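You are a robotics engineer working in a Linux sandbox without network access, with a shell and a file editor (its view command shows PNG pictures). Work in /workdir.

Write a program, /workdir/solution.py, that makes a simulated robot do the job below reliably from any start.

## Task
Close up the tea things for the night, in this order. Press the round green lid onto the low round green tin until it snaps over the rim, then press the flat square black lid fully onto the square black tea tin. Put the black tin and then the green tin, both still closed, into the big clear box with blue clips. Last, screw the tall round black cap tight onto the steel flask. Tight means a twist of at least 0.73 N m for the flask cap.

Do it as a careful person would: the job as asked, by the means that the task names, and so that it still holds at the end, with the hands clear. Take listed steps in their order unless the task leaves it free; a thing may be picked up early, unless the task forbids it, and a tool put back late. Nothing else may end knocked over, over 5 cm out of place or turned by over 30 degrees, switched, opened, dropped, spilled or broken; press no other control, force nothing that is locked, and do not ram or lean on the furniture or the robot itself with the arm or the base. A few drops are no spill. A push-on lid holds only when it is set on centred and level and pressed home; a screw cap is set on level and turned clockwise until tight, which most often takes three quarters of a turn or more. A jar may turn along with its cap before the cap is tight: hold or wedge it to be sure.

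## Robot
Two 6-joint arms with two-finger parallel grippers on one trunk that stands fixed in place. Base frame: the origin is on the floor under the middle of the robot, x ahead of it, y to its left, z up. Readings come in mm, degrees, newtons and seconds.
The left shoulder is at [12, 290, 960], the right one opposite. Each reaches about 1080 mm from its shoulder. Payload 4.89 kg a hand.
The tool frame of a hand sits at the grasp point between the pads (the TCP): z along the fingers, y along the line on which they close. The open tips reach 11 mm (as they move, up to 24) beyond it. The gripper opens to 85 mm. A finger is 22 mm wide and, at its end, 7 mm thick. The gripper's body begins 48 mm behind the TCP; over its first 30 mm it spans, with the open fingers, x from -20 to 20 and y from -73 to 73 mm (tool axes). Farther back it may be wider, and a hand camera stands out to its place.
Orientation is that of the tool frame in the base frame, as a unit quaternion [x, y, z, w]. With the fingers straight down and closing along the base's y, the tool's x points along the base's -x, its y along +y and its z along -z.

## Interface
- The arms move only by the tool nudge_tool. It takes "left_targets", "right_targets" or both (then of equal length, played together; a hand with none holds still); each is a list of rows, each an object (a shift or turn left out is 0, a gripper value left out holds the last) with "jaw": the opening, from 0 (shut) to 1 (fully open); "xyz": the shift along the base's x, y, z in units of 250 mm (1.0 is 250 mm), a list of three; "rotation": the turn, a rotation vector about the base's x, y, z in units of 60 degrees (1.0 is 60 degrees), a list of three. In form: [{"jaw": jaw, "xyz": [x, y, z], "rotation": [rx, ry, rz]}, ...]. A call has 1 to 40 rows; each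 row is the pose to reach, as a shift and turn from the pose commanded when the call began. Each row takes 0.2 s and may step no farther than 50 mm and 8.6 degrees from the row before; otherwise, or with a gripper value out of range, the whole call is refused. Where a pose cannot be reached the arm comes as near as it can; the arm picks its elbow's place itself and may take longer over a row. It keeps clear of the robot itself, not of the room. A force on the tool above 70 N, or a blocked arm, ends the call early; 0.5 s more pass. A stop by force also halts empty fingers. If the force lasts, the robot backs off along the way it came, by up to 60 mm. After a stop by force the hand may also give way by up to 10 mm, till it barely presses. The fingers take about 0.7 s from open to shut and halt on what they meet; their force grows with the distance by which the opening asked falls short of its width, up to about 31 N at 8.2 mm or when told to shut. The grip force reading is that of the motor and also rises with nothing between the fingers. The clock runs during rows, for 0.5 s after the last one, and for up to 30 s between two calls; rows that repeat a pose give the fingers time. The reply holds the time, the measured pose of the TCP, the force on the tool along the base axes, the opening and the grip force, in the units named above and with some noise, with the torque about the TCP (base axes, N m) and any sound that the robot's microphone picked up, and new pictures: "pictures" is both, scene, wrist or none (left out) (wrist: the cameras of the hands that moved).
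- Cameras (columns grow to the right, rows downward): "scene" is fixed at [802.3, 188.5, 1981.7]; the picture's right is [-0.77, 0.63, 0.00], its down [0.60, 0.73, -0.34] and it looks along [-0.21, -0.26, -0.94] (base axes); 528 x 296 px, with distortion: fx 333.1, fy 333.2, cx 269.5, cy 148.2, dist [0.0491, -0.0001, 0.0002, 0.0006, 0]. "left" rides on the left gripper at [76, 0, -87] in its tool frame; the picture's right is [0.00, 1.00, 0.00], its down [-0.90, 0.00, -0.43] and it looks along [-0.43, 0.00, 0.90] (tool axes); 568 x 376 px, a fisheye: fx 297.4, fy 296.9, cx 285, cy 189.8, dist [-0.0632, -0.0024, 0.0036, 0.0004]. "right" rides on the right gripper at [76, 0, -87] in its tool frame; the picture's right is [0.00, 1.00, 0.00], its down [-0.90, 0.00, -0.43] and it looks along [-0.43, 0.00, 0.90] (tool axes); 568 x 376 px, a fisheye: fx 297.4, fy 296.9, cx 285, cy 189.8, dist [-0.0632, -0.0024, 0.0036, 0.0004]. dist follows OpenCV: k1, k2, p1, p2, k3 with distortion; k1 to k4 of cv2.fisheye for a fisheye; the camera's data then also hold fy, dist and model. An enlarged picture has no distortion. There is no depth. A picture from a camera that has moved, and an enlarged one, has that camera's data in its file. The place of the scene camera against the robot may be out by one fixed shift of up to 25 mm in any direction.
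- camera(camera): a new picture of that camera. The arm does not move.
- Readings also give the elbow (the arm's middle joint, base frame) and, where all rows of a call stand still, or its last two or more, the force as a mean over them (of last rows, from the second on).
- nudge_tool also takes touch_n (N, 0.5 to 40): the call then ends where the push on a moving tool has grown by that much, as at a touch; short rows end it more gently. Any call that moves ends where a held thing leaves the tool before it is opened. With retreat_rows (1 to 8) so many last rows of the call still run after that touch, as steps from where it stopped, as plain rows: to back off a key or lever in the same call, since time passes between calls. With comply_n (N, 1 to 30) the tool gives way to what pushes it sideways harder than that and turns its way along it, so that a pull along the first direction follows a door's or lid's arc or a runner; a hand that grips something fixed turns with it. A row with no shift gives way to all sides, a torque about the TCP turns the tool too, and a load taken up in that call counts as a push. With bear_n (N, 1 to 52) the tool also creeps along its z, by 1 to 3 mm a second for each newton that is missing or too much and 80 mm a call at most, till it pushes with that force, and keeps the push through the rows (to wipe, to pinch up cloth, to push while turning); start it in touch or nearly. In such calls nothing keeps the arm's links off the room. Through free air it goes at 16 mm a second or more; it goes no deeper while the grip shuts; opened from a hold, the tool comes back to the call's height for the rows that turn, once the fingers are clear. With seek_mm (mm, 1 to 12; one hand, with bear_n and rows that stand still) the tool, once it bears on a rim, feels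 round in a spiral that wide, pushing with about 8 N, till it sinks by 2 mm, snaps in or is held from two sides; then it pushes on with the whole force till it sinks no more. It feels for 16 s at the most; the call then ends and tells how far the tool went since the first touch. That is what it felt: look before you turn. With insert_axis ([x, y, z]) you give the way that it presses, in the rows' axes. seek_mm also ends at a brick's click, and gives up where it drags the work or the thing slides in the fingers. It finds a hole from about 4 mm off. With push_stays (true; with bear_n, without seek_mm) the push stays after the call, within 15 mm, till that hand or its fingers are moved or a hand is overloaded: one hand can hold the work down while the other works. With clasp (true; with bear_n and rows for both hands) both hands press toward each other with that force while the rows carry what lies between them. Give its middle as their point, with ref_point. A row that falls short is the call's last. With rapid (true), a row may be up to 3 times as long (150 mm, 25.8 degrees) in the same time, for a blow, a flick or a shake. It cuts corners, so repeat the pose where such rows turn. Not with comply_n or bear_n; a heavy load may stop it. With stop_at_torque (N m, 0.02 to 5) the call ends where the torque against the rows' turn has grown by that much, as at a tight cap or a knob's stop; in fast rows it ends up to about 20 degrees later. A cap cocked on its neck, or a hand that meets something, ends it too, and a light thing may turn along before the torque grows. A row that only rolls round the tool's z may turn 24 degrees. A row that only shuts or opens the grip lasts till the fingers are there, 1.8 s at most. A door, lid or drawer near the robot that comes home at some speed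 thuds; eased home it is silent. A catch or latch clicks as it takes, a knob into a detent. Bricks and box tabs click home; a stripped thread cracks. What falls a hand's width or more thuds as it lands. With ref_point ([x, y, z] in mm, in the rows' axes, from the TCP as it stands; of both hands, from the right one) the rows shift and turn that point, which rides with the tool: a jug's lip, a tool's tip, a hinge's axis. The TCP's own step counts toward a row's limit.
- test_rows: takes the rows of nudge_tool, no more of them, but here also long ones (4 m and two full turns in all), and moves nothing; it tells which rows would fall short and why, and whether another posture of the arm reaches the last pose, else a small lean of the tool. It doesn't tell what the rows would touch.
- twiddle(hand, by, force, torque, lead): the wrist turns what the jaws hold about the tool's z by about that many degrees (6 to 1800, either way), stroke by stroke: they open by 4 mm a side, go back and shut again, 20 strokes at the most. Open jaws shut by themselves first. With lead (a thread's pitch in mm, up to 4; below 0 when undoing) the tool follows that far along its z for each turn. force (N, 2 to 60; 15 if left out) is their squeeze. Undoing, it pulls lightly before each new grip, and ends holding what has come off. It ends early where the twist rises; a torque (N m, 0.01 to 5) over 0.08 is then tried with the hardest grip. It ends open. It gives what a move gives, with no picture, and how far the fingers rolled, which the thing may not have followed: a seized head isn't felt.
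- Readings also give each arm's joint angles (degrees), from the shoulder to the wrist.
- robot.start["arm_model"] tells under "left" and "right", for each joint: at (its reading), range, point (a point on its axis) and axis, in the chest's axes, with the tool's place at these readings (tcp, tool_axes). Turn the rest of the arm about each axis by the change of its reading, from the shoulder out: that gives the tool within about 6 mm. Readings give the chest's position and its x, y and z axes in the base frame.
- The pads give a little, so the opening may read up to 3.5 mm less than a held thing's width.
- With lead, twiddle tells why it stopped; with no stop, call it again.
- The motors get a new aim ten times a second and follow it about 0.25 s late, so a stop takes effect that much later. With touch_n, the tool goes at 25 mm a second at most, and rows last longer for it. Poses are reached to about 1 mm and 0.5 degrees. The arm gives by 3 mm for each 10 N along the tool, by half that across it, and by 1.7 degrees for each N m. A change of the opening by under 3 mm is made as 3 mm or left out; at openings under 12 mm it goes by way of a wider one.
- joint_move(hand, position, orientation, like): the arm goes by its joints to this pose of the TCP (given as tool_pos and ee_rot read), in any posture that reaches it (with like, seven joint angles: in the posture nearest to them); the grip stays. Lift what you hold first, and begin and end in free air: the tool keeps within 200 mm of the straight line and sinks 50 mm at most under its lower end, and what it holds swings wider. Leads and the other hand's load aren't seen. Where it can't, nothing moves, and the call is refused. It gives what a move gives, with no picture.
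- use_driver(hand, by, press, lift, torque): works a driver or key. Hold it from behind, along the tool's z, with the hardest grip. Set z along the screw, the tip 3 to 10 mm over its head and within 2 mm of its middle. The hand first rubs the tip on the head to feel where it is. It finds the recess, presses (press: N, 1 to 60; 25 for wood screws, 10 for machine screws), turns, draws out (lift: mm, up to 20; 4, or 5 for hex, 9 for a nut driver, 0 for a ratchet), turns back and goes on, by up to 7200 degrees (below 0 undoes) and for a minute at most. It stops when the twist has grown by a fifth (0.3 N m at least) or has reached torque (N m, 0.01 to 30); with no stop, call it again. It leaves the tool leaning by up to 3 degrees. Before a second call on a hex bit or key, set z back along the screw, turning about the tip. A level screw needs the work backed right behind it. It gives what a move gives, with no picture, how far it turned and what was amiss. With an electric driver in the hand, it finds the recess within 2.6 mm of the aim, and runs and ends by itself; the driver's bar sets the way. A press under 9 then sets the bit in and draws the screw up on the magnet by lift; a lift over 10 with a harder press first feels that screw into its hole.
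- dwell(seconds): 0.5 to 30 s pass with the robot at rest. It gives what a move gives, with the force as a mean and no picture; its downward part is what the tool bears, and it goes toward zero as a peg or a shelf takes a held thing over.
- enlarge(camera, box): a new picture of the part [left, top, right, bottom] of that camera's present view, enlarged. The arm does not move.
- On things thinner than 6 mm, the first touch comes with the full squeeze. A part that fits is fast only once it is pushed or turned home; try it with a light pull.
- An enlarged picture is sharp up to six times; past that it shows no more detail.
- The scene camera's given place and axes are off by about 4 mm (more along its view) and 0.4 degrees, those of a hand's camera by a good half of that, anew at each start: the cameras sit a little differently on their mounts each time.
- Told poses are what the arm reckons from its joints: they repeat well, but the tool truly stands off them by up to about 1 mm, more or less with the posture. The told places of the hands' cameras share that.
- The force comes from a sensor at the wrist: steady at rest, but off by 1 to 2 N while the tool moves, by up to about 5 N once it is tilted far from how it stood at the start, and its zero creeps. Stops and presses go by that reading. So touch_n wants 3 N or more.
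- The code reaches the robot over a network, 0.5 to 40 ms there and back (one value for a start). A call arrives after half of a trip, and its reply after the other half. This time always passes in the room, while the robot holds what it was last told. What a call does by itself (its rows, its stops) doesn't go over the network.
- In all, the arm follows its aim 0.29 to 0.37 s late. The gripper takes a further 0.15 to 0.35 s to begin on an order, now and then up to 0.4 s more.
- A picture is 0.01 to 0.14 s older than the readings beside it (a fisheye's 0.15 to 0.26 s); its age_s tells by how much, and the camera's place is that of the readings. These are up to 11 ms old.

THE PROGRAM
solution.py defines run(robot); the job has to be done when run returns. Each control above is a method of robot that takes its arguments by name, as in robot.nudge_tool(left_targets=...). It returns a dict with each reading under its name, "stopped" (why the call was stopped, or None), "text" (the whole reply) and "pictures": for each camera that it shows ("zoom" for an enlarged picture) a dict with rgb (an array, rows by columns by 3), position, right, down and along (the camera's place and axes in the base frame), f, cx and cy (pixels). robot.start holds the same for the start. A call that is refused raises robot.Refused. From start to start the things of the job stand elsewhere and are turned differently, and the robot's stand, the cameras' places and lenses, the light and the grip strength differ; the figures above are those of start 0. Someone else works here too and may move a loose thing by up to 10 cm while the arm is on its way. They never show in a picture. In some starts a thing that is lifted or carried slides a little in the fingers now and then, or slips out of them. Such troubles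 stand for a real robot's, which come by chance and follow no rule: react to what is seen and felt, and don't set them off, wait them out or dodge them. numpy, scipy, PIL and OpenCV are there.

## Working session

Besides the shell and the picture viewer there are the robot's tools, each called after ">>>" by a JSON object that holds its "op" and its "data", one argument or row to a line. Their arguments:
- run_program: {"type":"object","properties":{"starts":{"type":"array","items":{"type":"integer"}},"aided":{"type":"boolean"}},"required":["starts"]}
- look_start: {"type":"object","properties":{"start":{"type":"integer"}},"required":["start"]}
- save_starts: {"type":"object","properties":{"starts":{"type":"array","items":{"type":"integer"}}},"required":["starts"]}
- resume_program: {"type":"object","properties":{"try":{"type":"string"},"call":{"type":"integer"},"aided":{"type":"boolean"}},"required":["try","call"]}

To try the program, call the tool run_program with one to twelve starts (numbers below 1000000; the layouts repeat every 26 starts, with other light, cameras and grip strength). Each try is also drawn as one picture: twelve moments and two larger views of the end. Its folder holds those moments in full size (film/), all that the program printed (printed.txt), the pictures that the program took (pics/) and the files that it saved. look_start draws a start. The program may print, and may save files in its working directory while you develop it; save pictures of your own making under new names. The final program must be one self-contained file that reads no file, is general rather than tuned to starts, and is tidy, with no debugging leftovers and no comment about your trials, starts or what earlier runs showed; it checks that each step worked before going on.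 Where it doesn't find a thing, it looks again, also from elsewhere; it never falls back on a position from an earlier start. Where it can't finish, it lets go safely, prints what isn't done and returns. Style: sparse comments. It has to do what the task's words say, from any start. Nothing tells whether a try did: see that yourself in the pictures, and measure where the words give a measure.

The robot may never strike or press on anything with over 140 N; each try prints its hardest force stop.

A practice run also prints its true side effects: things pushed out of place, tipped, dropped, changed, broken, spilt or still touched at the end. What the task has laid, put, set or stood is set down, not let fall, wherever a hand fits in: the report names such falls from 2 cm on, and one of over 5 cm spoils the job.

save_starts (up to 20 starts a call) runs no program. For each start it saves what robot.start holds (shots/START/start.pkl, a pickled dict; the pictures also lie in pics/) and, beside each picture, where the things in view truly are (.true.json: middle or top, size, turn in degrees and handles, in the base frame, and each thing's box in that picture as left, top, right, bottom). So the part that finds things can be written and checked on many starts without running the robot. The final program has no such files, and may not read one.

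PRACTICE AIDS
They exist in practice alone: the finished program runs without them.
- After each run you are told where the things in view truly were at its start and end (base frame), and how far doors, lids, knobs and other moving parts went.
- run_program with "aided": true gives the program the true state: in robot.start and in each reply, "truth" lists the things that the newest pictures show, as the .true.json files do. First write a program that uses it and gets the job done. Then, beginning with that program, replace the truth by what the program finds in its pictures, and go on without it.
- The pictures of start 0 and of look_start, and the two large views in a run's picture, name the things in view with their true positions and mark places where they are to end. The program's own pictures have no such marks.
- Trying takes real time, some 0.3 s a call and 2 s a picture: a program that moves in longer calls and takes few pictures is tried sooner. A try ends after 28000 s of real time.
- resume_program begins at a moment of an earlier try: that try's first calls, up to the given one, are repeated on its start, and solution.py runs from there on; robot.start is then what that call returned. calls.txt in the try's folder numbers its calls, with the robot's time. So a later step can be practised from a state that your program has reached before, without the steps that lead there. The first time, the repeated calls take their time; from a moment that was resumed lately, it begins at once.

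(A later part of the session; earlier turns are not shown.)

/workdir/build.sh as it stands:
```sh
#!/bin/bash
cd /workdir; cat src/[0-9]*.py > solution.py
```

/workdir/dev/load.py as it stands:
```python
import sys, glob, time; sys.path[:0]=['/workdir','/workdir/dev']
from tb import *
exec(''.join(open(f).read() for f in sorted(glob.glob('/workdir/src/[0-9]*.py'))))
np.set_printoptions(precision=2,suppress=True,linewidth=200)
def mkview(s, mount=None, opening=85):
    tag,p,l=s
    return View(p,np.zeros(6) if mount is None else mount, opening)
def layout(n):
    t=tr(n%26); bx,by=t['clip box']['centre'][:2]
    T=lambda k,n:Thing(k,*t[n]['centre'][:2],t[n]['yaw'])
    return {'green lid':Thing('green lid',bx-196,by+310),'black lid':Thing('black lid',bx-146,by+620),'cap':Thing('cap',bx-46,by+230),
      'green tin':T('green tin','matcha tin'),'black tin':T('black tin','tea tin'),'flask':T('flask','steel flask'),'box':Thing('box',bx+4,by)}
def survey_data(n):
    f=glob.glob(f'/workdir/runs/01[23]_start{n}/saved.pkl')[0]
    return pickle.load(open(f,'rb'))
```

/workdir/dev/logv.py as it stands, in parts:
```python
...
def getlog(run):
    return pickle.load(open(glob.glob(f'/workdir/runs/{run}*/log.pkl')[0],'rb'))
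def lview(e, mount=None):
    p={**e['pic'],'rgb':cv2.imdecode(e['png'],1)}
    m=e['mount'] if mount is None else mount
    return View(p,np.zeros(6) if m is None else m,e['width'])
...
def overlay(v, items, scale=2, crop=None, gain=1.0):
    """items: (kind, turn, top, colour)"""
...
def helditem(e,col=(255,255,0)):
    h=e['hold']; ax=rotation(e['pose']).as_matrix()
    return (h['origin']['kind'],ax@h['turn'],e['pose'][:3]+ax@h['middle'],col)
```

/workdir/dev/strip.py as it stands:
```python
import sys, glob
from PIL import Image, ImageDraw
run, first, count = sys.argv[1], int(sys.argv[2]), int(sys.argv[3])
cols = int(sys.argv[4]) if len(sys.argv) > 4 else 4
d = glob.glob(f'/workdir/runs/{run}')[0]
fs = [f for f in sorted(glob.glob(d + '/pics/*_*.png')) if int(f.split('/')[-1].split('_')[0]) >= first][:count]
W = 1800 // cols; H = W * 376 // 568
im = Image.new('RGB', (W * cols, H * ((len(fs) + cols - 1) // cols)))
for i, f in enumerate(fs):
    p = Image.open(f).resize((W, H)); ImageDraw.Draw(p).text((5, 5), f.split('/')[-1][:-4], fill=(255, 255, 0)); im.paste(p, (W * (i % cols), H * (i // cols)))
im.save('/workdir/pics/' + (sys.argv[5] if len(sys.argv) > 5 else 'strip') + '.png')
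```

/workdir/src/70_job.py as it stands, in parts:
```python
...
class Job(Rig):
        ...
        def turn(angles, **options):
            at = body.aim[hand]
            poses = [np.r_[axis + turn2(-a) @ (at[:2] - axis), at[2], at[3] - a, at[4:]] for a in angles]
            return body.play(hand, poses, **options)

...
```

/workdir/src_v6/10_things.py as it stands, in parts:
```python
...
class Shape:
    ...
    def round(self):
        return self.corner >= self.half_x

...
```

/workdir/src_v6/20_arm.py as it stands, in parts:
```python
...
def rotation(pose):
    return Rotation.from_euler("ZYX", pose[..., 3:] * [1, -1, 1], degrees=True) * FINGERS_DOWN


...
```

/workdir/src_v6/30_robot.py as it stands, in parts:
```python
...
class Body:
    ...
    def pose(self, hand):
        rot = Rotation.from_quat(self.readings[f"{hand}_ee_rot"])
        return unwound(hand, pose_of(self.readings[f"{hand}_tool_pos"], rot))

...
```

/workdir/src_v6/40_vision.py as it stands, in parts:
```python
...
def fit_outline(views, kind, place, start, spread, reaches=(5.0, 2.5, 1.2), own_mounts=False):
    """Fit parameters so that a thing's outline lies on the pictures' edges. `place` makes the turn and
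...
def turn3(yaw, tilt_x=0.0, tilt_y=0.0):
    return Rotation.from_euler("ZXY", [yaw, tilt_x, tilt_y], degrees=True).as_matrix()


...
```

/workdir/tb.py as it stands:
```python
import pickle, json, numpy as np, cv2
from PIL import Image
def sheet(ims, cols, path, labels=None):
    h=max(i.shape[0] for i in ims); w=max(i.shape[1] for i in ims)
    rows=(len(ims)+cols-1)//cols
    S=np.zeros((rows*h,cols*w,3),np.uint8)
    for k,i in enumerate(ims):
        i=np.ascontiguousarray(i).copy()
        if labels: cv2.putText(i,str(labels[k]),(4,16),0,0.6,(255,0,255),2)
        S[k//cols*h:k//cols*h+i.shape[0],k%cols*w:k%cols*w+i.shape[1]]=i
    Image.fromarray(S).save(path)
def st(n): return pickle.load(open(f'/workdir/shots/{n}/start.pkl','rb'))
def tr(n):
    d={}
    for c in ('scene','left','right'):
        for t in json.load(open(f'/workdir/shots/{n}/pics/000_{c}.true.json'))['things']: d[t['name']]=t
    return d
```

```bash
cd /workdir; grep -v '\. fit' runs/051_start201/trace.txt | cut -c1-200 | head -230
```

```text
   0.0 #0   make_safe 
 472.7 #2   survey (box,cap,flask) (box,cap,flask)
 475.8 #4     . pic0 right at [429.8, -229.9, 1299.7, 0.1, -0.3, 0.3] 
 478.6 #6     . pic1 right at [679.6, -210.2, 1299.6, 0.1, 14.9, 0.1] 
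 487.6 #9     . pic2 right at [789.0, -120.0, 1340.1, 164.8, -35.1, 0.2] 
 497.9 #13    . pic3 left at [430.4, 229.7, 1299.7, -0.0, -0.0, 0.1] 
 500.7 #15    . pic4 left at [680.1, 210.4, 1300.0, 0.0, 14.8, 0.0] 
 510.1 #18    . pic5 left at [789.8, 120.1, 1340.4, -164.8, -35.2, 0.1] 
 510.1 #18    identify (View,View,View,View,View,View) (box,cap,flask) 0.40 -> {flask(658.0,21.0,y0.0,f850.0), cap(565.0,-9.0,y0.0,f850.0), box(649.0,-351.0,y0.0,f850.0)}
 510.1 #18  cap_flask 
 510.1 #18    right_way_up cap
 510.1 #18      approach cap
 522.8 #20        calibrate right
 527.8 #22          . pic6 right at [538.7, 40.8, 955.3, 117.1, -24.3, 0.2] 
 527.8 #22          recognise View cap False -> cap(566.8,-4.4,y0.0,f850.0)
 531.6 #24          . pic7 right at [492.6, -27.0, 980.4, 197.2, -12.3, 0.3] 
 535.4 #26          . pic8 right at [534.5, 57.1, 1057.6, 117.2, -24.1, 0.0] 
 537.4 #28          . pic9 right at [540.5, 57.6, 942.1, 112.3, -35.9, 0.0] 
 539.5 #30        . pic10 right at [541.2, 43.1, 954.7, 117.1, -24.3, 0.3] 
 539.5 #30        recognise View cap False -> cap(567.3,-6.3,y-0.0,f850.0)
 539.5 #30      approach  -> right
 539.5 #30      press right cap
 547.6 #32        . right [566.9, -6.3, 942.7, 44.8, 23.9, 0.3] w0.0 g32.6 F[1.1, 0.3, 0.4] Mz-0.02  
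 550.7 #33        . right [566.8, -5.9, 914.4, 44.8, 23.9, 0.3] w0.0 g32.5 F[0.5, 0.0, 0.7] Mz-0.02  
 554.7 #35        . right [566.7, -6.4, 934.2, 44.8, 23.9, 0.3] w85.3 g0.0 F[0.6, 0.8, -0.3] Mz-0.06  
 554.7 #35      press  -> -8.00
 554.7 #35      turn_over cap
 554.7 #35        move cap cap(540.0,-40.0,y-0.0,f850.0)
 554.7 #35          fetch cap cap(540.0,-40.0,y-0.0,f850.0)
 554.7 #35            take right cap 24
 554.7 #35              grip_from_above right cap 24 None
 560.5 #37                . pic11 right at [538.6, 41.9, 954.6, 120.0, -24.2, 0.4] 
 560.5 #37                recognise View cap False -> cap(567.5,-6.5,y-0.0,f850.0)
 560.5 #37                grasp right cap [567.5, -6.5, 883.5, 45.0, 24.0, 0.0] 39 4
 573.2 #43                  . right [567.9, -6.7, 883.3, 45.2, 23.9, -0.1] w85.3 g0.1 F[1.3, 0.2, 0.0] Mz0.02  
 575.1 #44                  . right [567.9, -6.8, 883.4, 45.2, 23.9, -0.1] w74.9 g40.2 F[1.1, 0.0, -0.1] Mz0.01  
 575.1 #44                grasp  -> True
 575.1 #44              lift right cap 30
 577.2 #45              lift  -> True
 577.2 #45          fetch  -> right
 577.2 #45          set_down right cap(540.0,-40.0,y-0.0,f850.0)
 577.2 #45            hover right cap(540.0,-40.0,y-0.0,f850.0)
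 578.9 #47              . pic12 right at [539.1, -40.2, 897.9, 45.1, 23.6, 0.3] 
 580.5 #48            hover  -> [540.0, -40.0, 883.4, 45.2, 23.9, -0.1]
 580.5 #48            lower right [540.0, -40.0, 883.4, 45.2, 23.9, -0.1]
 585.7 #50              . right [540.5, -39.8, 883.3, 45.2, 24.0, -0.1] w74.9 g40.5 F[1.0, 0.9, 1.2] Mz-0.06   row 18 (right hand): the force on the tool changed by as much as was asked
 585.7 #50            lower  -> -0.10
 585.7 #50            leave right 850.00
 587.4 #51              . right [540.4, -39.8, 883.3, 45.2, 24.0, -0.1] w85.3 g0.1 F[0.5, 0.7, 0.3] Mz-0.06  
 591.7 #54        . pic13 right at [549.3, -36.2, 976.4, 25.8, 12.1, -0.1] 
 591.7 #54        recognise View cap False -> cap(540.4,-39.2,y-0.0,f850.0)
 591.7 #54        grasp right cap [537.4, -33.9, 878.1, 120.0, -50.0, 0.0] 65.00 4
 602.3 #56          . right [537.4, -33.9, 877.8, 119.8, -50.1, -0.2] w85.3 g0.1 F[1.1, 3.0, -0.3] Mz-0.25  
 604.6 #57          . right [537.1, -34.3, 877.9, 119.8, -50.1, -0.2] w74.9 g40.6 F[0.8, 2.8, -0.7] Mz-0.24  
 604.6 #57        grasp  -> True
 615.5 #59        . right [542.7, -43.8, 894.6, 119.8, 40.0, 0.3] w74.9 g40.7 F[0.8, 0.3, 0.1] Mz0.01   row 13 (right hand): the force on the tool changed by as much as was asked
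 617.2 #60        . right [542.7, -43.8, 894.6, 119.8, 40.0, 0.3] w85.3 g0.1 F[0.9, 0.1, -0.5] Mz0.03  
 624.1 #62        . right [537.5, -34.0, 893.1, 119.8, -50.0, -0.3] w74.9 g40.5 F[1.0, 3.0, -1.2] Mz-0.25  
 634.9 #64        . right [542.6, -43.5, 880.3, 120.0, 39.9, -0.1] w74.9 g40.4 F[0.4, 0.6, 0.5] Mz-0.02   row 13 (right hand): the force on the tool changed by as much as was asked
 636.8 #65        . right [542.6, -43.5, 880.3, 120.0, 39.9, -0.1] w85.3 g0.1 F[0.0, 0.4, 0.0] Mz-0.03  
 638.9 #66      approach cap
 643.5 #68        . pic14 right at [549.5, -35.1, 976.2, 25.9, 11.9, -0.1] 
 643.5 #68        recognise View cap False -> cap(539.7,-39.3,y-0.0,f850.0)
 643.5 #68      approach  -> right
 643.5 #68      press right cap
 648.3 #70        . right [540.1, -39.7, 940.0, 0.3, 0.2, -0.2] w0.0 g23.9 F[0.9, 1.0, -1.5] Mz0.02  
 651.1 #71        . right [540.7, -39.5, 920.1, 0.3, 0.2, -0.2] w0.0 g23.6 F[0.2, 1.1, -0.4] Mz0.0   row 11 (right hand): the force on the tool changed by as much as was asked
 653.4 #72        . right [540.8, -39.4, 920.1, 0.3, 0.2, -0.2] w0.0 g23.5 F[-0.3, 1.0, 0.8] Mz0.0   row 9 (right hand): the force on the tool changed by as much as was asked
 657.4 #74        . right [539.9, -39.9, 940.2, 0.3, 0.2, -0.2] w85.3 g0.1 F[0.4, 1.5, -2.4] Mz-0.02  
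 657.4 #74      press  -> 0.10
 657.4 #74    capping (left,right) -> (left,left,flask(560.0,100.0,y0.0,f850.0),None)
 657.4 #74    hold_flask left
 664.3 #75      calibrate left
 669.2 #77        . pic15 left at [548.9, -80.9, 964.9, -76.9, -12.4, -0.0] 
 669.2 #77        recognise View cap False -> cap(541.2,-38.2,y-0.0,f850.0)
 671.2 #79        . pic16 left at [583.0, -102.5, 980.4, -57.0, -12.3, 0.3] 
 673.6 #81        . pic17 left at [556.4, -105.8, 1057.2, -77.0, -24.3, 0.1] 
 677.8 #83        . pic18 left at [499.3, -44.3, 965.0, -172.0, -12.4, 0.3] 
 684.5 #85      . pic19 left at [682.5, 10.1, 1206.8, -22.5, -0.2, 0.3] 
 684.5 #85      recognise View flask False -> flask(658.5,20.5,y0.0,f850.0)
 688.7 #87      . pic20 left at [573.3, 55.8, 1044.6, -22.4, 75.7, 0.0] 
 688.7 #87      grasp left flask [656.6, 21.3, 1045.0, -22.5, 76.0, 0.0] 90.00 3
 695.6 #89        . left [656.8, 21.3, 1044.5, -22.7, 75.7, 0.2] w85.0 g0.1 F[-2.3, 1.3, 2.5] Mz-0.04  
 697.3 #90        . left [656.7, 21.1, 1044.6, -22.8, 75.8, 0.4] w75.2 g41.2 F[-2.4, 0.6, 2.8] Mz-0.01  
 697.3 #90      grasp  -> True
 697.3 #90    capping (left) (left) -> (left,left,flask(560.0,100.0,y0.0,f850.0),None)
 697.3 #90    move_flask left flask(560.0,100.0,y0.0,f850.0)
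 697.3 #90      carry_flask left [558.2, 100.8, 1045.0, -22.5, 76.0, 0.0]
 698.9 #91        weight left -> -2.52
 698.9 #91        lift left flask 18
 700.6 #92        lift  -> True
 701.7 #93        weight left -> 1.88
 704.4 #95        weight left -> 1.57
 707.1 #97        weight left -> 1.46
 709.8 #99        weight left -> 1.62
 712.5 #101       weight left -> 1.69
 715.3 #103       weight left -> 1.57
 718.0 #105       weight left -> 1.46
 720.8 #106       . left [558.8, 100.5, 1044.6, -23.1, 75.7, 0.6] w75.2 g40.8 F[-1.7, 1.4, -1.2] Mz-0.08   row 11 (left hand): the force on the tool changed by as much as was asked
 720.8 #106       renew_grip left
 722.5 #107         . left [557.8, 100.9, 1044.9, -22.7, 75.7, 0.2] w85.0 g0.1 F[-2.0, 1.2, 2.7] Mz-0.02  
 725.7 #109         . left [557.8, 101.0, 1044.9, -22.7, 75.7, 0.2] w75.2 g40.9 F[-1.7, 0.7, 2.8] Mz0.03  
 725.7 #109     carry_flask  -> True
 725.7 #109   take right cap 0 [560.0, 100.0, 0.0, 193.4, 0.0, 0.0]
 725.7 #109     grip_from_above right cap 0 [560.0, 100.0, 0.0, 193.4, 0.0, 0.0]
 733.3 #112       . pic21 right at [472.0, -39.7, 941.1, 180.2, -36.3, 0.2] 
 733.3 #112       recognise View cap False -> cap(540.1,-39.6,y-0.0,f850.0)
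 733.3 #112       grasp right cap [540.1, -39.6, 880.0, 150.0, 0.0, 0.0] 39 4
 744.6 #118         . right [539.5, -40.0, 879.4, 150.0, 0.2, 0.3] w85.3 g0.1 F[-0.1, 0.8, -1.5] Mz0.02  
 747.0 #119         . right [539.4, -40.1, 879.8, 150.0, 0.2, 0.3] w74.9 g40.6 F[-0.2, 0.5, -1.4] Mz0.0  
 747.0 #119       grasp  -> True
 747.0 #119     lift right cap 30
 749.1 #120     lift  -> True
 749.1 #120   set_on right flask 8 [560.0, 100.0, 0.0, 193.4, 0.0, 0.0]
 754.4 #122     . pic22 right at [504.4, 84.2, 1228.5, 194.9, -0.4, -0.1] 
 754.4 #122     recognise View flask False -> flask(558.7,99.7,y-0.1,f850.0)
 754.4 #122     hover right cap(558.7,99.7,y-0.1,f1111.0) flask [560.0, 100.0, 0.0, 193.4, 0.0, 0.0]
 756.8 #124       . pic23 right at [557.0, 98.9, 1178.0, 194.9, -0.4, 0.2] 
 758.5 #125     hover  -> [558.4, 99.5, 1140.8, 195.0, 0.2, 0.3]
 758.5 #125     lower right [558.4, 99.5, 1140.8, 195.0, 0.2, 0.3]
 764.4 #130       . right [558.0, 99.1, 1165.4, 194.9, -0.2, 0.4] w74.2 g40.1 F[0.9, 0.5, -1.2] Mz0.01   row 4 (right hand): the force on the tool changed by as much as was asked
 764.4 #130     lower  -> 24.60
 764.4 #131     . pic24 right at [558.0, 99.1, 1165.4, 194.9, -0.2, 0.4] 
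 766.5 #132     lower right [559.7, 99.9, 1140.8, 195.0, 0.2, 0.3]
 772.2 #137       . right [560.2, 99.3, 1163.7, 194.8, 0.4, 0.2] w74.2 g39.9 F[0.6, 0.8, -1.3] Mz-0.01   row 2 (right hand): the force on the tool changed by as much as was asked
 772.2 #137     lower  -> 22.90
 772.2 #138     . pic25 right at [560.2, 99.3, 1163.7, 194.8, 0.4, 0.2] 
 774.2 #139     lower right [557.1, 99.2, 1140.8, 195.0, 0.2, 0.3]
 778.7 #143       . right [557.4, 98.9, 1164.9, 194.8, 0.2, 0.4] w74.2 g39.8 F[1.5, 1.5, -0.8] Mz0.0   row 2 (right hand): the force on the tool changed by as much as was asked
 778.7 #143     lower  -> 24.10
 778.7 #144     . pic26 right at [557.4, 98.9, 1164.9, 194.8, 0.2, 0.4] 
 780.8 #145     lower right [558.7, 98.3, 1140.8, 195.0, 0.2, 0.3]
 786.4 #150       . right [558.0, 99.0, 1164.8, 194.8, 0.3, 0.4] w74.2 g40.2 F[1.0, 1.0, -1.2] Mz0.02   row 2 (right hand): the force on the tool changed by as much as was asked
 786.4 #150     lower  -> 24.00
 786.4 #151     . pic27 right at [558.0, 99.0, 1164.8, 194.8, 0.3, 0.4] 
 788.5 #152     lower right [558.1, 100.8, 1140.8, 195.0, 0.2, 0.3]
 790.9 #154       . right [558.1, 99.8, 1164.2, 195.3, 0.5, 0.4] w74.2 g39.6 F[0.1, 0.7, -1.2] Mz0.02   row 2 (right hand): the force on the tool changed by as much as was asked
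 790.9 #154     lower  -> 23.40
 790.9 #155     . pic28 right at [558.1, 99.8, 1164.2, 195.3, 0.5, 0.4] 
 793.0 #156     lower right [560.0, 98.6, 1140.8, 195.0, 0.2, 0.3]
 796.3 #159       . right [559.8, 99.1, 1164.2, 194.8, -0.1, 0.5] w74.2 g39.6 F[0.1, 1.8, -0.7] Mz0.0   row 2 (right hand): the force on the tool changed by as much as was asked
 796.3 #159     lower  -> 23.40
 796.3 #160     . pic29 right at [559.8, 99.1, 1164.2, 194.8, -0.1, 0.5] 
 798.4 #161     lower right [556.8, 100.4, 1140.8, 195.0, 0.2, 0.3]
 803.0 #165       . right [556.7, 100.5, 1164.0, 194.9, 0.0, 0.3] w74.2 g40.3 F[0.8, 0.7, -2.3] Mz-0.01   row 2 (right hand): the force on the tool changed by as much as was asked
 803.0 #165     lower  -> 23.20
 803.0 #166     . pic30 right at [556.7, 100.5, 1164.0, 194.9, 0.0, 0.3] 
 805.1 #167     lower right [557.5, 97.9, 1140.8, 195.0, 0.2, 0.3]
 808.4 #170       . right [558.1, 98.7, 1165.2, 194.9, -0.3, 0.3] w74.2 g40.0 F[0.9, 1.8, -2.4] Mz-0.02   row 2 (right hand): the force on the tool changed by as much as was asked
 808.4 #170     lower  -> 24.40
 808.4 #171     . pic31 right at [558.1, 98.7, 1165.2, 194.9, -0.3, 0.3] 
 810.5 #172     lower right [559.3, 101.1, 1140.8, 195.0, 0.2, 0.3]
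 816.1 #177       . right [559.2, 101.0, 1163.9, 195.2, 0.3, 0.5] w74.2 g39.8 F[0.0, -1.0, -1.0] Mz-0.02   row 2 (right hand): the force on the tool changed by as much as was asked
 816.1 #177     lower  -> 23.10
 816.1 #178     . pic32 right at [559.2, 101.0, 1163.9, 195.2, 0.3, 0.5] 
Trouble: the cap does not go onto the flask.
 818.1 #179 make_safe 
 819.9 #180   . left [556.8, 100.7, 1044.3, -22.2, 75.7, -0.6] w85.0 g0.1 F[-2.3, 1.5, 2.6] Mz-0.03  
 822.3 #181   set_down right cap(540.1,-39.6,y-0.0,f850.0)
 822.3 #181     hover right cap(540.1,-39.6,y-0.0,f850.0)
 827.9 #183       . pic33 right at [539.8, -38.5, 900.1, 150.0, -0.0, 0.1] 
 827.9 #183       SLID cap [0.1, -0.1, 19.1] tilt 0.0
 829.5 #184     hover  -> [539.8, -39.4, 898.9, 150.0, 0.2, 0.3]
 829.5 #184     lower right [539.8, -39.4, 898.9, 150.0, 0.2, 0.3]
 835.2 #187       . right [540.2, -39.6, 900.4, 150.0, 0.1, 0.4] w74.2 g40.1 F[0.7, 0.8, -0.9] Mz0.0   row 15 (right hand): the force on the tool changed by as much as was asked
 835.2 #187     lower  -> 1.50
 835.2 #187     leave right 850.00
 836.7 #188       . right [540.2, -39.6, 900.4, 150.0, 0.2, 0.5] w85.0 g0.1 F[0.8, 0.9, -1.3] Mz0.0  
 850.3 #191 survey (box,cap,flask) (box,cap,flask)
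 853.4 #193   . pic34 right at [429.4, -230.1, 1299.8, 0.1, -0.2, -0.3] 
 856.2 #195   . pic35 right at [679.3, -210.3, 1299.9, -0.1, 14.8, -0.5] 
 865.2 #198   . pic36 right at [789.1, -120.1, 1340.1, 165.1, -35.3, -0.2] 
 875.5 #202   . pic37 left at [430.6, 230.3, 1299.7, 0.1, 0.1, -0.2] 
 878.3 #204   . pic38 left at [680.5, 210.4, 1300.3, 0.2, 14.7, 0.1] 
 887.3 #207   . pic39 left at [790.3, 120.4, 1339.7, -165.0, -35.0, 0.1] 
 887.3 #207   identify (View,View,View,View,View,View) (box,cap,flask) 0.40 -> {cap(540.0,-39.0,y0.0,f850.0), box(651.0,-351.0,y0.0,f850.0), flask(555.0,102.0,y0.0,f850.0)}
 887.3 #207 cap_flask 
 887.3 #207   right_way_up cap
 887.3 #207     approach cap
 904.9 #211       . pic40 right at [581.2, -42.3, 965.4, -4.2, -12.2, -0.3] 
 904.9 #211       recognise View cap False -> cap(538.2,-38.2,y-0.0,f850.0)
 904.9 #211     approach  -> right
 904.9 #211     press right cap
 909.8 #213       . right [537.2, -38.9, 939.5, 14.8, -0.1, -0.5] w0.0 g33.2 F[0.3, 1.4, -0.8] Mz0.0  
 912.5 #214       . right [537.6, -38.6, 920.1, 14.8, -0.1, -0.5] w0.0 g32.7 F[-0.1, 1.2, -0.5] Mz0.0   row 11 (right hand): the force on the tool changed by as much as was asked
 914.8 #215       . right [537.7, -38.5, 920.0, 14.8, -0.1, -0.5] w0.0 g32.4 F[-0.2, 1.5, 0.5] Mz0.0   row 9 (right hand): the force on the tool changed by as much as was asked
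 918.8 #217       . right [537.5, -38.5, 939.1, 14.8, -0.1, -0.5] w85.0 g0.0 F[0.6, 0.8, -1.8] Mz0.0  
 918.8 #217     press  -> 0.00
 918.8 #217   capping (left) -> (left,left,flask(555.0,102.0,y-0.1,f850.0),None)
 918.8 #217   hold_flask left
 927.8 #220     . pic41 left at [580.0, 92.3, 1207.4, -22.5, -0.3, -0.1] 
 927.8 #220     recognise View flask False -> flask(558.2,99.6,y-0.1,f850.0)
 932.0 #222     . pic42 left at [473.5, 135.1, 1045.2, -22.3, 76.0, -0.2] 
 932.0 #222     grasp left flask [556.3, 100.3, 1045.0, -22.5, 76.0, 0.0] 90.00 3
 941.0 #226       . left [556.5, 100.6, 1044.3, -22.2, 75.9, -0.2] w85.0 g0.1 F[-3.0, 1.5, 2.9] Mz0.01  
 943.6 #227       . left [556.4, 100.4, 1044.4, -22.6, 76.0, 0.1] w75.2 g40.6 F[-2.8, 1.0, 3.0] Mz-0.02  
 943.6 #227     grasp  -> True
 943.6 #227   capping (left) (left) -> (left,left,flask(558.2,99.6,y-0.1,f850.0),None)
 943.6 #227   move_flask left flask(558.2,99.6,y-0.1,f850.0)
 943.6 #227   take right cap 0 [558.2, 99.6, 0.0, 193.5, 0.0, 0.0]
 943.6 #227     grip_from_above right cap 0 [558.2, 99.6, 0.0, 193.5, 0.0, 0.0]
 951.5 #230       . pic43 right at [471.1, -38.0, 941.8, 180.3, -36.1, 0.2] 
 951.5 #230       recognise View cap False -> cap(538.9,-38.9,y-0.0,f850.0)
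 951.5 #230       grasp right cap [538.9, -38.9, 880.0, 150.0, 0.0, 0.0] 39 4
 962.8 #236         . right [539.3, -39.1, 880.6, 150.1, -0.3, 0.1] w85.0 g0.0 F[-0.1, 1.2, -0.7] Mz0.0  
 965.1 #237         . right [539.3, -39.1, 880.6, 150.0, -0.3, 0.1] w74.2 g41.2 F[0.2, 1.0, -0.9] Mz0.0  
 965.1 #237       grasp  -> True
 965.1 #237     lift right cap 30
 967.2 #238     lift  -> True
 967.2 #238   set_on right flask 8 [558.2, 99.6, 0.0, 193.5, 0.0, 0.0]
 969.5 #239     . right [539.1, -39.2, 1108.4, 150.0, -0.1, -0.3] w41.8 g2.3 F[0.8, 1.6, -1.6] Mz-0.02 thud  row 9 (right hand): the held thing left the tool
Trouble: the right arm was stopped in row 9 (right hand): the held thing left the tool; the commanded pose is now the measured one.
 969.5 #239 make_safe 
 971.2 #240   . left [556.4, 100.5, 1044.4, -22.5, 76.0, 0.2] w85.0 g0.1 F[-2.6, 1.4, 2.4] Mz-0.02  
 976.0 #242   . right [539.1, -39.3, 1108.5, 150.0, 0.0, -0.1] w85.3 g0.0 F[0.6, 1.1, -1.3] Mz-0.01  
 989.1 #245 survey (box,cap,flask) (box,cap,flask)
 992.2 #247   . pic44 right at [430.0, -229.6, 1299.8, 0.2, -0.2, -0.1] 
 995.0 #249   . pic45 right at [679.9, -210.3, 1300.0, 0.1, 15.1, 0.1] 
1004.2 #252   . pic46 right at [789.9, -119.8, 1340.1, 165.2, -35.0, 0.2] 
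1014.6 #256   . pic47 left at [429.5, 229.9, 1299.8, -0.1, 0.0, -0.2] 
1017.4 #258   . pic48 left at [679.6, 210.0, 1300.5, -0.1, 14.9, -0.3] 
1026.7 #261   . pic49 left at [789.4, 119.9, 1339.9, -165.1, -34.9, -0.1] 
1026.7 #261   identify (View,View,View,View,View,View) (box,cap,flask) 0.40 -> {cap(369.0,-78.0,y0.0,f850.0), box(648.0,-351.0,y0.0,f850.0), flask(555.0,102.0,y0.0,f850.0)}
1026.7 #261 cap_flask 
1026.7 #261   right_way_up cap
1026.7 #261     approach cap
1043.6 #265       . pic50 right at [391.4, -64.2, 972.2, 30.9, -0.1, -0.2] 
1043.6 #265       recognise View cap False -> cap(368.9,-76.2,y0.0,f850.0)
1043.6 #265     approach  -> right
1043.6 #265     press right cap
```

```bash
cd /workdir; grep -v '\. fit' runs/051_start201/trace.txt | cut -c1-200 | sed -n '231,320p'; grep -n 'pic2[2-5] ' -A8 runs/051_start201/trace.txt | cut -c1-150 | head -60; python dev/strip.py 051_start201 21 4 2 a; uptime
```

```text
1047.9 #267       . right [368.3, -76.2, 940.2, 30.1, -0.2, -0.2] w0.0 g33.0 F[0.5, 1.7, -1.3] Mz0.0  
1050.6 #268       . right [368.5, -76.0, 920.0, 30.1, -0.2, -0.2] w0.0 g32.8 F[-0.6, 1.7, -0.4] Mz0.01   row 11 (right hand): the force on the tool changed by as much as was asked
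1052.8 #269       . right [368.6, -76.0, 919.9, 30.1, -0.1, -0.2] w0.0 g30.8 F[0.1, 1.9, 0.1] Mz0.01   row 8 (right hand): the force on the tool changed by as much as was asked
1056.6 #271       . right [368.5, -76.1, 939.4, 30.1, -0.2, -0.2] w85.0 g0.0 F[0.2, 1.8, -2.4] Mz-0.02  
1056.6 #271     press  -> -0.10
1056.6 #271   capping (left) -> (left,left,flask(555.0,102.0,y-0.1,f850.0),None)
1056.6 #271   hold_flask left
1066.0 #274     . pic51 left at [579.1, 91.1, 1207.2, -23.0, -0.2, 0.1] 
1066.0 #274     recognise View flask False -> flask(558.3,99.3,y-0.1,f850.0)
1070.2 #276     . pic52 left at [472.5, 134.2, 1044.8, -24.6, 75.9, 2.1] 
1070.2 #276     grasp left flask [556.4, 100.1, 1045.0, -22.5, 76.0, 0.0] 90.00 3
1080.4 #281       . left [556.2, 100.3, 1044.9, -22.3, 76.0, -0.2] w85.0 g0.1 F[-2.2, 1.3, 2.7] Mz-0.02  
1083.0 #282       . left [556.2, 100.3, 1044.9, -22.6, 76.0, 0.1] w75.2 g41.2 F[-2.0, 1.2, 2.5] Mz-0.05  
1083.0 #282     grasp  -> True
1083.0 #282   capping (left) (left) -> (left,left,flask(558.3,99.3,y-0.1,f850.0),None)
1083.0 #282   move_flask left flask(558.3,99.3,y-0.1,f850.0)
1083.0 #282   take right cap 0 [558.3, 99.3, 0.0, 193.5, 0.0, 0.0]
1083.0 #282     grip_from_above right cap 0 [558.3, 99.3, 0.0, 193.5, 0.0, 0.0]
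1091.2 #285       . pic53 right at [343.5, -83.2, 972.4, 194.8, 0.1, 0.2] 
1091.2 #285       recognise View cap False -> cap(369.7,-76.2,y0.0,f850.0)
1091.2 #285       grasp right cap [369.7, -76.2, 880.0, 195.0, 0.0, 0.0] 39 4
1099.0 #290         . right [369.8, -76.0, 880.3, 194.8, 0.1, 0.2] w85.0 g0.1 F[0.9, 1.5, -1.1] Mz0.02  
1100.9 #291         . right [369.8, -76.1, 880.6, 194.8, 0.1, 0.1] w74.9 g40.4 F[0.8, 1.4, -1.3] Mz0.02  
1100.9 #291       grasp  -> True
1100.9 #291     lift right cap 30
1103.0 #292     lift  -> True
1103.0 #292   set_on right flask 8 [558.3, 99.3, 0.0, 193.5, 0.0, 0.0]
1107.9 #294     . pic54 right at [502.6, 84.1, 1228.3, 194.8, 0.1, 0.2] 
1107.9 #294     recognise View flask False -> flask(557.4,98.9,y-0.1,f850.0)
1107.9 #294     hover right cap(557.4,98.9,y-0.1,f1111.0) flask [558.3, 99.3, 0.0, 193.5, 0.0, 0.0]
1110.2 #296       . pic55 right at [557.3, 98.5, 1175.4, 194.8, 0.1, 0.2] 
1111.8 #297     hover  -> [557.5, 98.9, 1141.6, 194.8, 0.1, 0.1]
1111.8 #297     lower right [557.5, 98.9, 1141.6, 194.8, 0.1, 0.1]
1117.5 #302       . right [557.4, 98.9, 1162.2, 194.8, 0.1, 0.2] w74.9 g40.8 F[0.3, 1.6, -0.9] Mz0.01  
1122.0 #303       . right [558.0, 98.9, 1144.1, 194.9, 0.1, 0.1] w74.9 g40.8 F[0.6, 2.4, -0.4] Mz0.01   row 20 (right hand): the force on the tool changed by as much as was asked
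1122.0 #303     lower  -> 2.50
1122.0 #303   tighten right
1127.5 #304     . right [557.6, 98.8, 1143.1, 99.0, 0.1, 0.1] w74.9 g40.1 F[1.0, 1.8, 5.4] Mz0.07  
1133.0 #305     . right [557.7, 98.9, 1142.0, 2.9, 0.1, 0.1] w74.9 g40.8 F[-0.3, 1.9, 3.2] Mz0.08  
1136.7 #306     . right [557.9, 98.7, 1141.5, -53.9, 0.1, 0.1] w74.9 g40.2 F[0.2, 2.1, 0.1] Mz-0.52   row 16 (right hand): the torque grew by the amount asked
1138.1 #307     . right [558.0, 98.5, 1141.5, -55.3, 0.3, 0.0] w74.9 g40.3 F[0.4, 1.1, -1.2] Mz0.35  
1139.4 #308     . right [557.8, 98.3, 1141.4, -58.4, 0.2, 0.1] w74.9 g40.8 F[0.2, 0.5, -1.9] Mz0.64  
1140.7 #309     . right [557.7, 98.3, 1141.4, -61.5, 0.2, 0.1] w74.9 g40.9 F[0.1, 1.5, -0.7] Mz0.79  
1142.0 #310     . right [557.6, 98.3, 1141.4, -64.5, 0.2, 0.1] w74.9 g40.0 F[0.3, 1.5, -0.8] Mz0.86  
1143.2 #311     . right [557.6, 98.3, 1141.3, -67.4, 0.1, 0.1] w74.9 g40.2 F[-0.2, 1.2, -1.7] Mz1.1  
1144.7 #312     . right [557.7, 98.5, 1141.2, -67.8, 0.3, 0.0] w85.3 g0.0 F[0.9, 1.6, -0.9] Mz-0.01  
True
1151.5 #314 make_safe 
1153.2 #315   . left [555.7, 100.0, 1045.0, -22.9, 76.0, -0.1] w85.0 g0.1 F[-2.3, 1.3, 2.3] Mz0.0  
cpu 32s pictures 56
147: 754.4 #122     . pic22 right at [504.4, 84.2, 1228.5, 194.9, -0.4, -0.1] 
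148- 754.4 #122     . fit cap [2.85, 0.0, 0.0, 0.02] q0.22
149- 754.4 #122     . fit cap [2.51, 0.65, 0.87, -0.0] q0.18
150- 754.4 #122     . fit flask [558.74, 99.68, 1128.95, -0.0] q1.00
151- 754.4 #122     recognise View flask False -> flask(558.7,99.7,y-0.1,f850.0)
152- 754.4 #122     hover right cap(558.7,99.7,y-0.1,f1111.0) flask [560.0, 100.0, 0.0, 193.4, 0.0, 0.0]
153: 756.8 #124       . pic23 right at [557.0, 98.9, 1178.0, 194.9, -0.4, 0.2] 
154- 756.8 #124       . fit cap [0.64, 0.0, 0.0, 0.02] q0.23
155- 756.8 #124       . fit cap [-4.54, 1.42, 0.16, 0.01] q0.28
156- 758.5 #125     hover  -> [558.4, 99.5, 1140.8, 195.0, 0.2, 0.3]
157- 758.5 #125     lower right [558.4, 99.5, 1140.8, 195.0, 0.2, 0.3]
158- 764.4 #130       . right [558.0, 99.1, 1165.4, 194.9, -0.2, 0.4] w74.2 g40.1 F[0.9, 0.5, -1.2] Mz0.01   row 4 (right hand): the force on the tool
159- 764.4 #130     lower  -> 24.60
160: 764.4 #131     . pic24 right at [558.0, 99.1, 1165.4, 194.9, -0.2, 0.4] 
161- 764.4 #131     . fit cap [2.16, -0.0, -0.0, 0.03] q0.22
162- 764.4 #131     . fit cap [-1.45, 3.89, 2.62, 0.01] q0.36
163- 766.5 #132     lower right [559.7, 99.9, 1140.8, 195.0, 0.2, 0.3]
164- 772.2 #137       . right [560.2, 99.3, 1163.7, 194.8, 0.4, 0.2] w74.2 g39.9 F[0.6, 0.8, -1.3] Mz-0.01   row 2 (right hand): the force on the tool
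165- 772.2 #137     lower  -> 22.90
166: 772.2 #138     . pic25 right at [560.2, 99.3, 1163.7, 194.8, 0.4, 0.2] 
167- 772.2 #138     . fit cap [0.12, 0.0, 0.0, -0.03] q0.22
168- 772.2 #138     . fit cap [-1.22, 3.2, 2.4, -0.01] q0.28
169- 774.2 #139     lower right [557.1, 99.2, 1140.8, 195.0, 0.2, 0.3]
170- 778.7 #143       . right [557.4, 98.9, 1164.9, 194.8, 0.2, 0.4] w74.2 g39.8 F[1.5, 1.5, -0.8] Mz0.0   row 2 (right hand): the force on the tool c
171- 778.7 #143     lower  -> 24.10
172- 778.7 #144     . pic26 right at [557.4, 98.9, 1164.9, 194.8, 0.2, 0.4] 
173- 778.7 #144     . fit cap [1.78, 0.0, 0.0, 0.03] q0.23
174- 778.7 #144     . fit cap [-3.4, 3.53, 2.44, 0.01] q0.19
 18:53:47 up 19:24,  0 users,  load average: 0.00, 0.00, 0.00
```

View /workdir/pics/a.png

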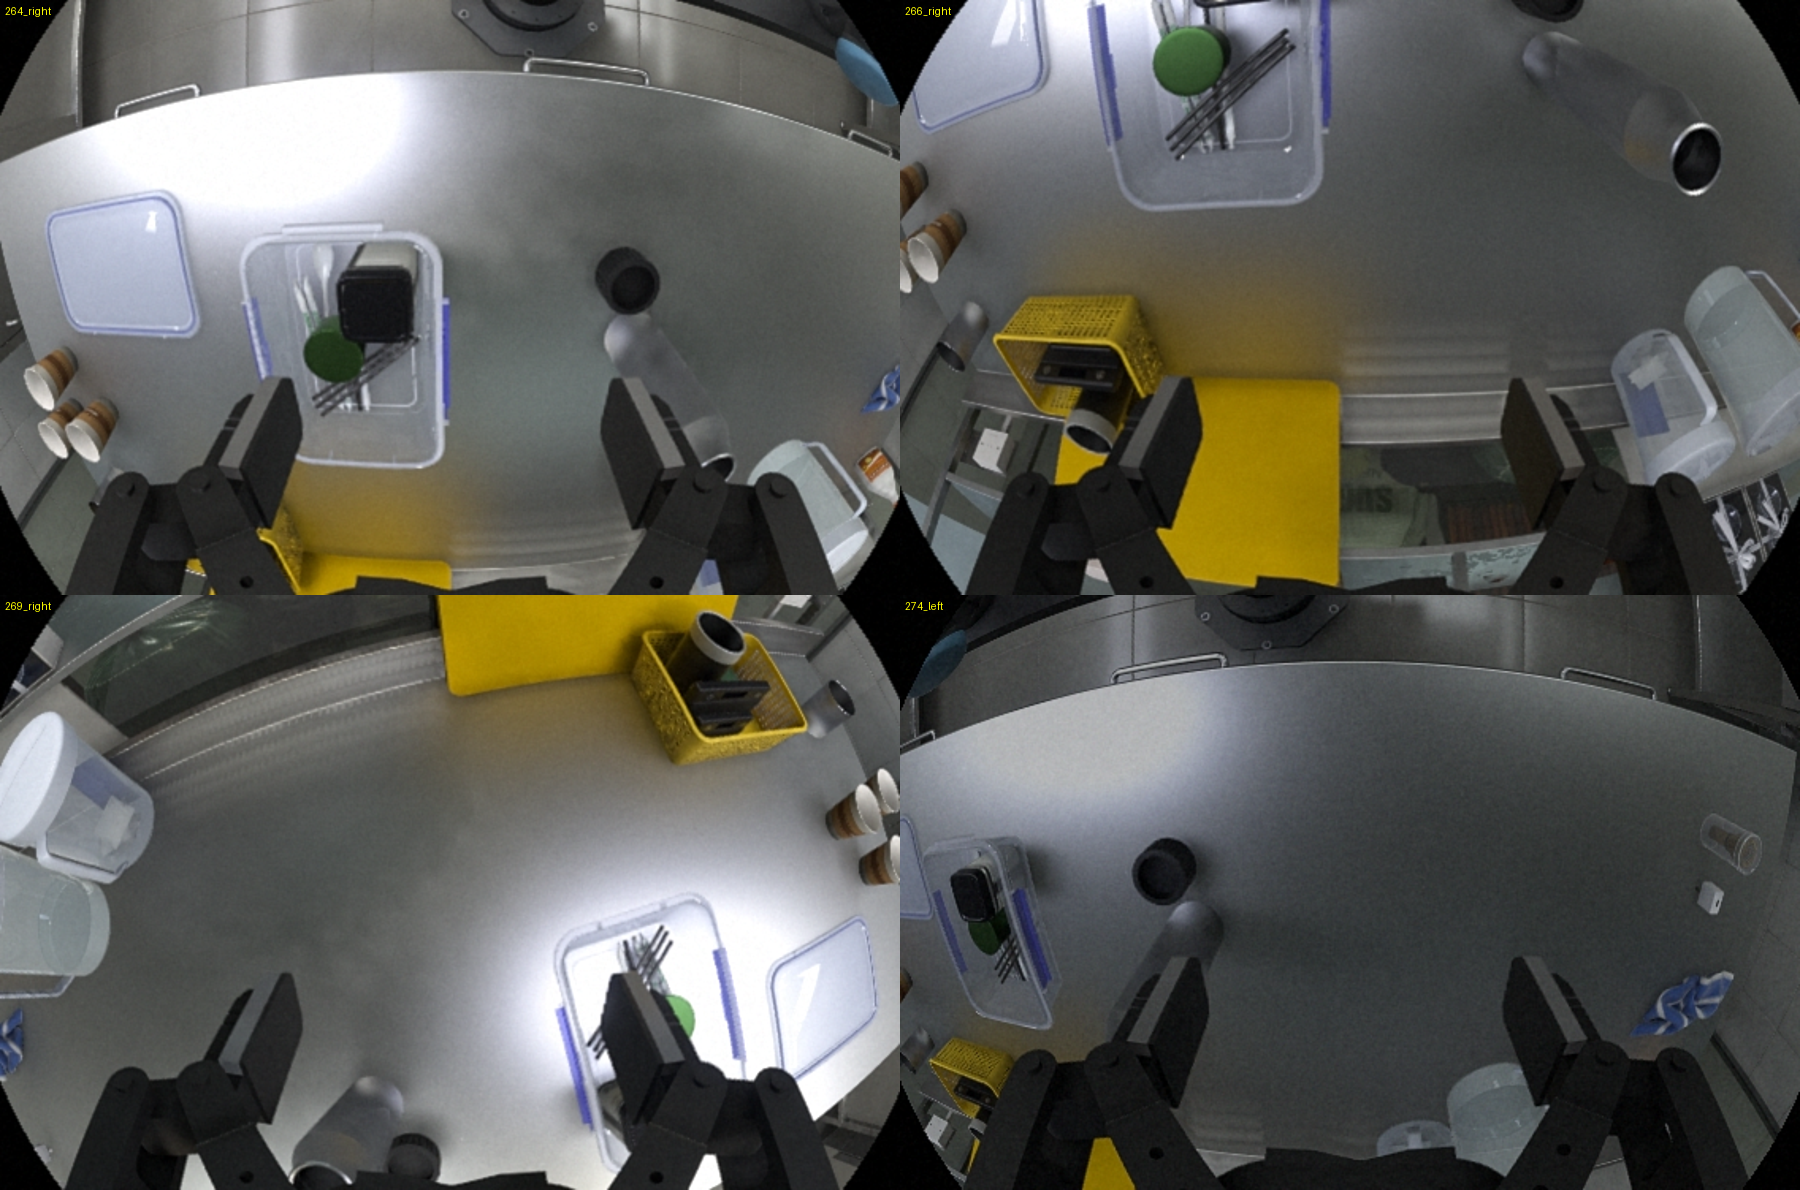

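```bash
cd /workdir && cat dev/t40.py | head -60; cat dev/logv.py | head -40
```

```text
from load import *
import json, glob
from PIL import Image
def view(run, n, mount=np.zeros(6)):
    f=glob.glob(f'/workdir/runs/{run}/pics/{n:03d}_*.png')[0]
    p=json.load(open(f[:-3]+'json')); p['rgb']=np.array(Image.open(f).convert('RGB'))
    return View(p,mount,85.0)
if __name__=='__main__':
    V=[view('049_start204',n) for n in (248,250,254,258,260,264)]
    for k in ('cap','lying cap'):
        print(k,[(round(s,2),np.round([t.x,t.y,t.yaw],1).tolist()) for s,t in search(V,k,(370,-480),(1120,650),3.0)])
    for n in (268,271,293,295,317,319,342,344):
        v=view('049_start204',n)
        for k in ('cap','lying cap'):
            print(n,k,[(round(s,2),np.round([t.x,t.y,t.yaw],1).tolist(),round(refine([v],t,depth_error=4)[1],2),round(refine([v],t,depth_error=4)[0].foot,1)) for s,t in search([v],k,(670,-350),(950,-70),2.0,BENCH,3)])
from load import *
def getlog(run):
    return pickle.load(open(glob.glob(f'/workdir/runs/{run}*/log.pkl')[0],'rb'))
def lview(e, mount=None):
    p={**e['pic'],'rgb':cv2.imdecode(e['png'],1)}
    m=e['mount'] if mount is None else mount
    return View(p,np.zeros(6) if m is None else m,e['width'])
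def lthing(d): return Thing(**d)
NAMES = {'green tin': 'matcha tin', 'black tin': 'tea tin', 'flask': 'steel flask', 'green lid': 'matcha tin lid', 'black lid': 'lid', 'cap': 'flask cap', 'box': 'clip box'}
def ltruth(e,name):
    for t in e['truth'] or []:
        if t['name']==NAMES[name]: return t
def overlay(v, items, scale=2, crop=None, gain=1.0):
    """items: (kind, turn, top, colour)"""
    im=np.clip(v.camera['rgb']*gain,0,255).astype(np.uint8)
    im=cv2.resize(im,None,fx=scale,fy=scale,interpolation=cv2.INTER_CUBIC)
    allp=[]
    for kind,turn,top,col in items:
        pts,n,t=outline_points(kind,turn,top,v.position,80)
        px=v.project(pts@turn.T+top); allp.append(px)
        for q in px: cv2.circle(im,(int((q[0]+.5)*scale),int((q[1]+.5)*scale)),1,col,-1)
    if crop:
        c=np.concatenate(allp).mean(0)*scale; r=crop
        x0=int(np.clip(c[0]-r,0,im.shape[1]-2*r)); y0=int(np.clip(c[1]-r,0,im.shape[0]-2*r))
        im=im[y0:y0+2*r,x0:x0+2*r]
    return im
def item(t,col=(255,0,0)): return (t.kind,turn3(t.yaw),t.rim_middle,col)
def helditem(e,col=(255,255,0)):
    h=e['hold']; ax=rotation(e['pose']).as_matrix()
    return (h['origin']['kind'],ax@h['turn'],e['pose'][:3]+ax@h['middle'],col)
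```

```bash
cd /workdir && ./build.sh && cat > dev/t42.py <<'E'
from logv import *
import sys
L=getlog('051_start201')
def fits(e, starts):
    h=e['hold']; view=lview(e); pose=e['pose']
    axes=rotation(pose).as_matrix(); turn,middle=h['turn'],h['middle']
    def place(p):
        t=turn3(0,0,p[2])@turn; m=middle-p[0]*turn[:,2]+[p[1],0,0]
        return axes@t, pose[:3]+axes@(m+[0,p[3],0])
    out=[]
    for s in starts:
        p,q=fit_outline([view],h['origin']['kind'],place,[s,0,0,0],[6,.01,.01,.5],(5,2.5,1.0))
        out.append((round(p[0],1),round(q,2)))
    return out
for i in (22,23,24,25,26,30,54,55):
    print(i,fits(L[i],(0,7,14,17,21,24)))
ims=[overlay(lview(L[i]),[helditem(L[i])],2,gain=2) for i in (22,23,24,55)]
cv2.imwrite('/workdir/pics/a.png',np.vstack([np.hstack(ims[:2]),np.hstack(ims[2:])])[:,:,::-1])
E
cd dev && cat load.py && python t42.py
```

```text
import sys, glob, time; sys.path[:0]=['/workdir','/workdir/dev']
from tb import *
exec(''.join(open(f).read() for f in sorted(glob.glob('/workdir/src/[0-9]*.py'))))
np.set_printoptions(precision=2,suppress=True,linewidth=200)
def mkview(s, mount=None, opening=85):
    tag,p,l=s
    return View(p,np.zeros(6) if mount is None else mount, opening)
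def layout(n):
    t=tr(n%26); bx,by=t['clip box']['centre'][:2]
    T=lambda k,n:Thing(k,*t[n]['centre'][:2],t[n]['yaw'])
    return {'green lid':Thing('green lid',bx-196,by+310),'black lid':Thing('black lid',bx-146,by+620),'cap':Thing('cap',bx-46,by+230),
      'green tin':T('green tin','matcha tin'),'black tin':T('black tin','tea tin'),'flask':T('flask','steel flask'),'box':Thing('box',bx+4,by)}
def survey_data(n):
    f=glob.glob(f'/workdir/runs/01[23]_start{n}/saved.pkl')[0]
    return pickle.load(open(f,'rb'))
22 [(np.float64(2.8), np.float64(0.22)), (np.float64(9.4), np.float64(0.29)), (np.float64(19.7), np.float64(0.37)), (np.float64(19.8), np.float64(0.38)), (np.float64(19.9), np.float64(0.39)), (np.float64(20.1), np.float64(0.37))]
23 [(np.float64(0.6), np.float64(0.23)), (np.float64(19.4), np.float64(0.43)), (np.float64(19.6), np.float64(0.43)), (np.float64(19.7), np.float64(0.43)), (np.float64(19.9), np.float64(0.43)), (np.float64(20.1), np.float64(0.43))]
24 [(np.float64(2.2), np.float64(0.22)), (np.float64(18.3), np.float64(0.45)), (np.float64(18.7), np.float64(0.47)), (np.float64(18.9), np.float64(0.48)), (np.float64(19.2), np.float64(0.46)), (np.float64(19.4), np.float64(0.46))]
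25 [(np.float64(0.1), np.float64(0.22)), (np.float64(14.3), np.float64(0.48)), (np.float64(14.8), np.float64(0.48)), (np.float64(15.0), np.float64(0.47)), (np.float64(15.2), np.float64(0.47)), (np.float64(15.3), np.float64(0.48))]
26 [(np.float64(1.8), np.float64(0.23)), (np.float64(18.3), np.float64(0.45)), (np.float64(18.7), np.float64(0.47)), (np.float64(19.0), np.float64(0.47)), (np.float64(19.3), np.float64(0.46)), (np.float64(19.4), np.float64(0.46))]
30 [(np.float64(1.2), np.float64(0.17)), (np.float64(14.6), np.float64(0.43)), (np.float64(15.0), np.float64(0.44)), (np.float64(15.1), np.float64(0.44)), (np.float64(15.3), np.float64(0.44)), (np.float64(15.6), np.float64(0.46))]
54 [(np.float64(-0.6), np.float64(0.82)), (np.float64(-0.5), np.float64(0.82)), (np.float64(-0.3), np.float64(0.82)), (np.float64(19.4), np.float64(0.09)), (np.float64(22.1), np.float64(0.12)), (np.float64(25.1), np.float64(0.15))]
55 [(np.float64(-2.5), np.float64(0.52)), (np.float64(-2.2), np.float64(0.52)), (np.float64(-1.7), np.float64(0.51)), (np.float64(16.8), np.float64(0.02)), (np.float64(21.0), np.float64(0.08)), (np.float64(24.1), np.float64(0.06))]
```

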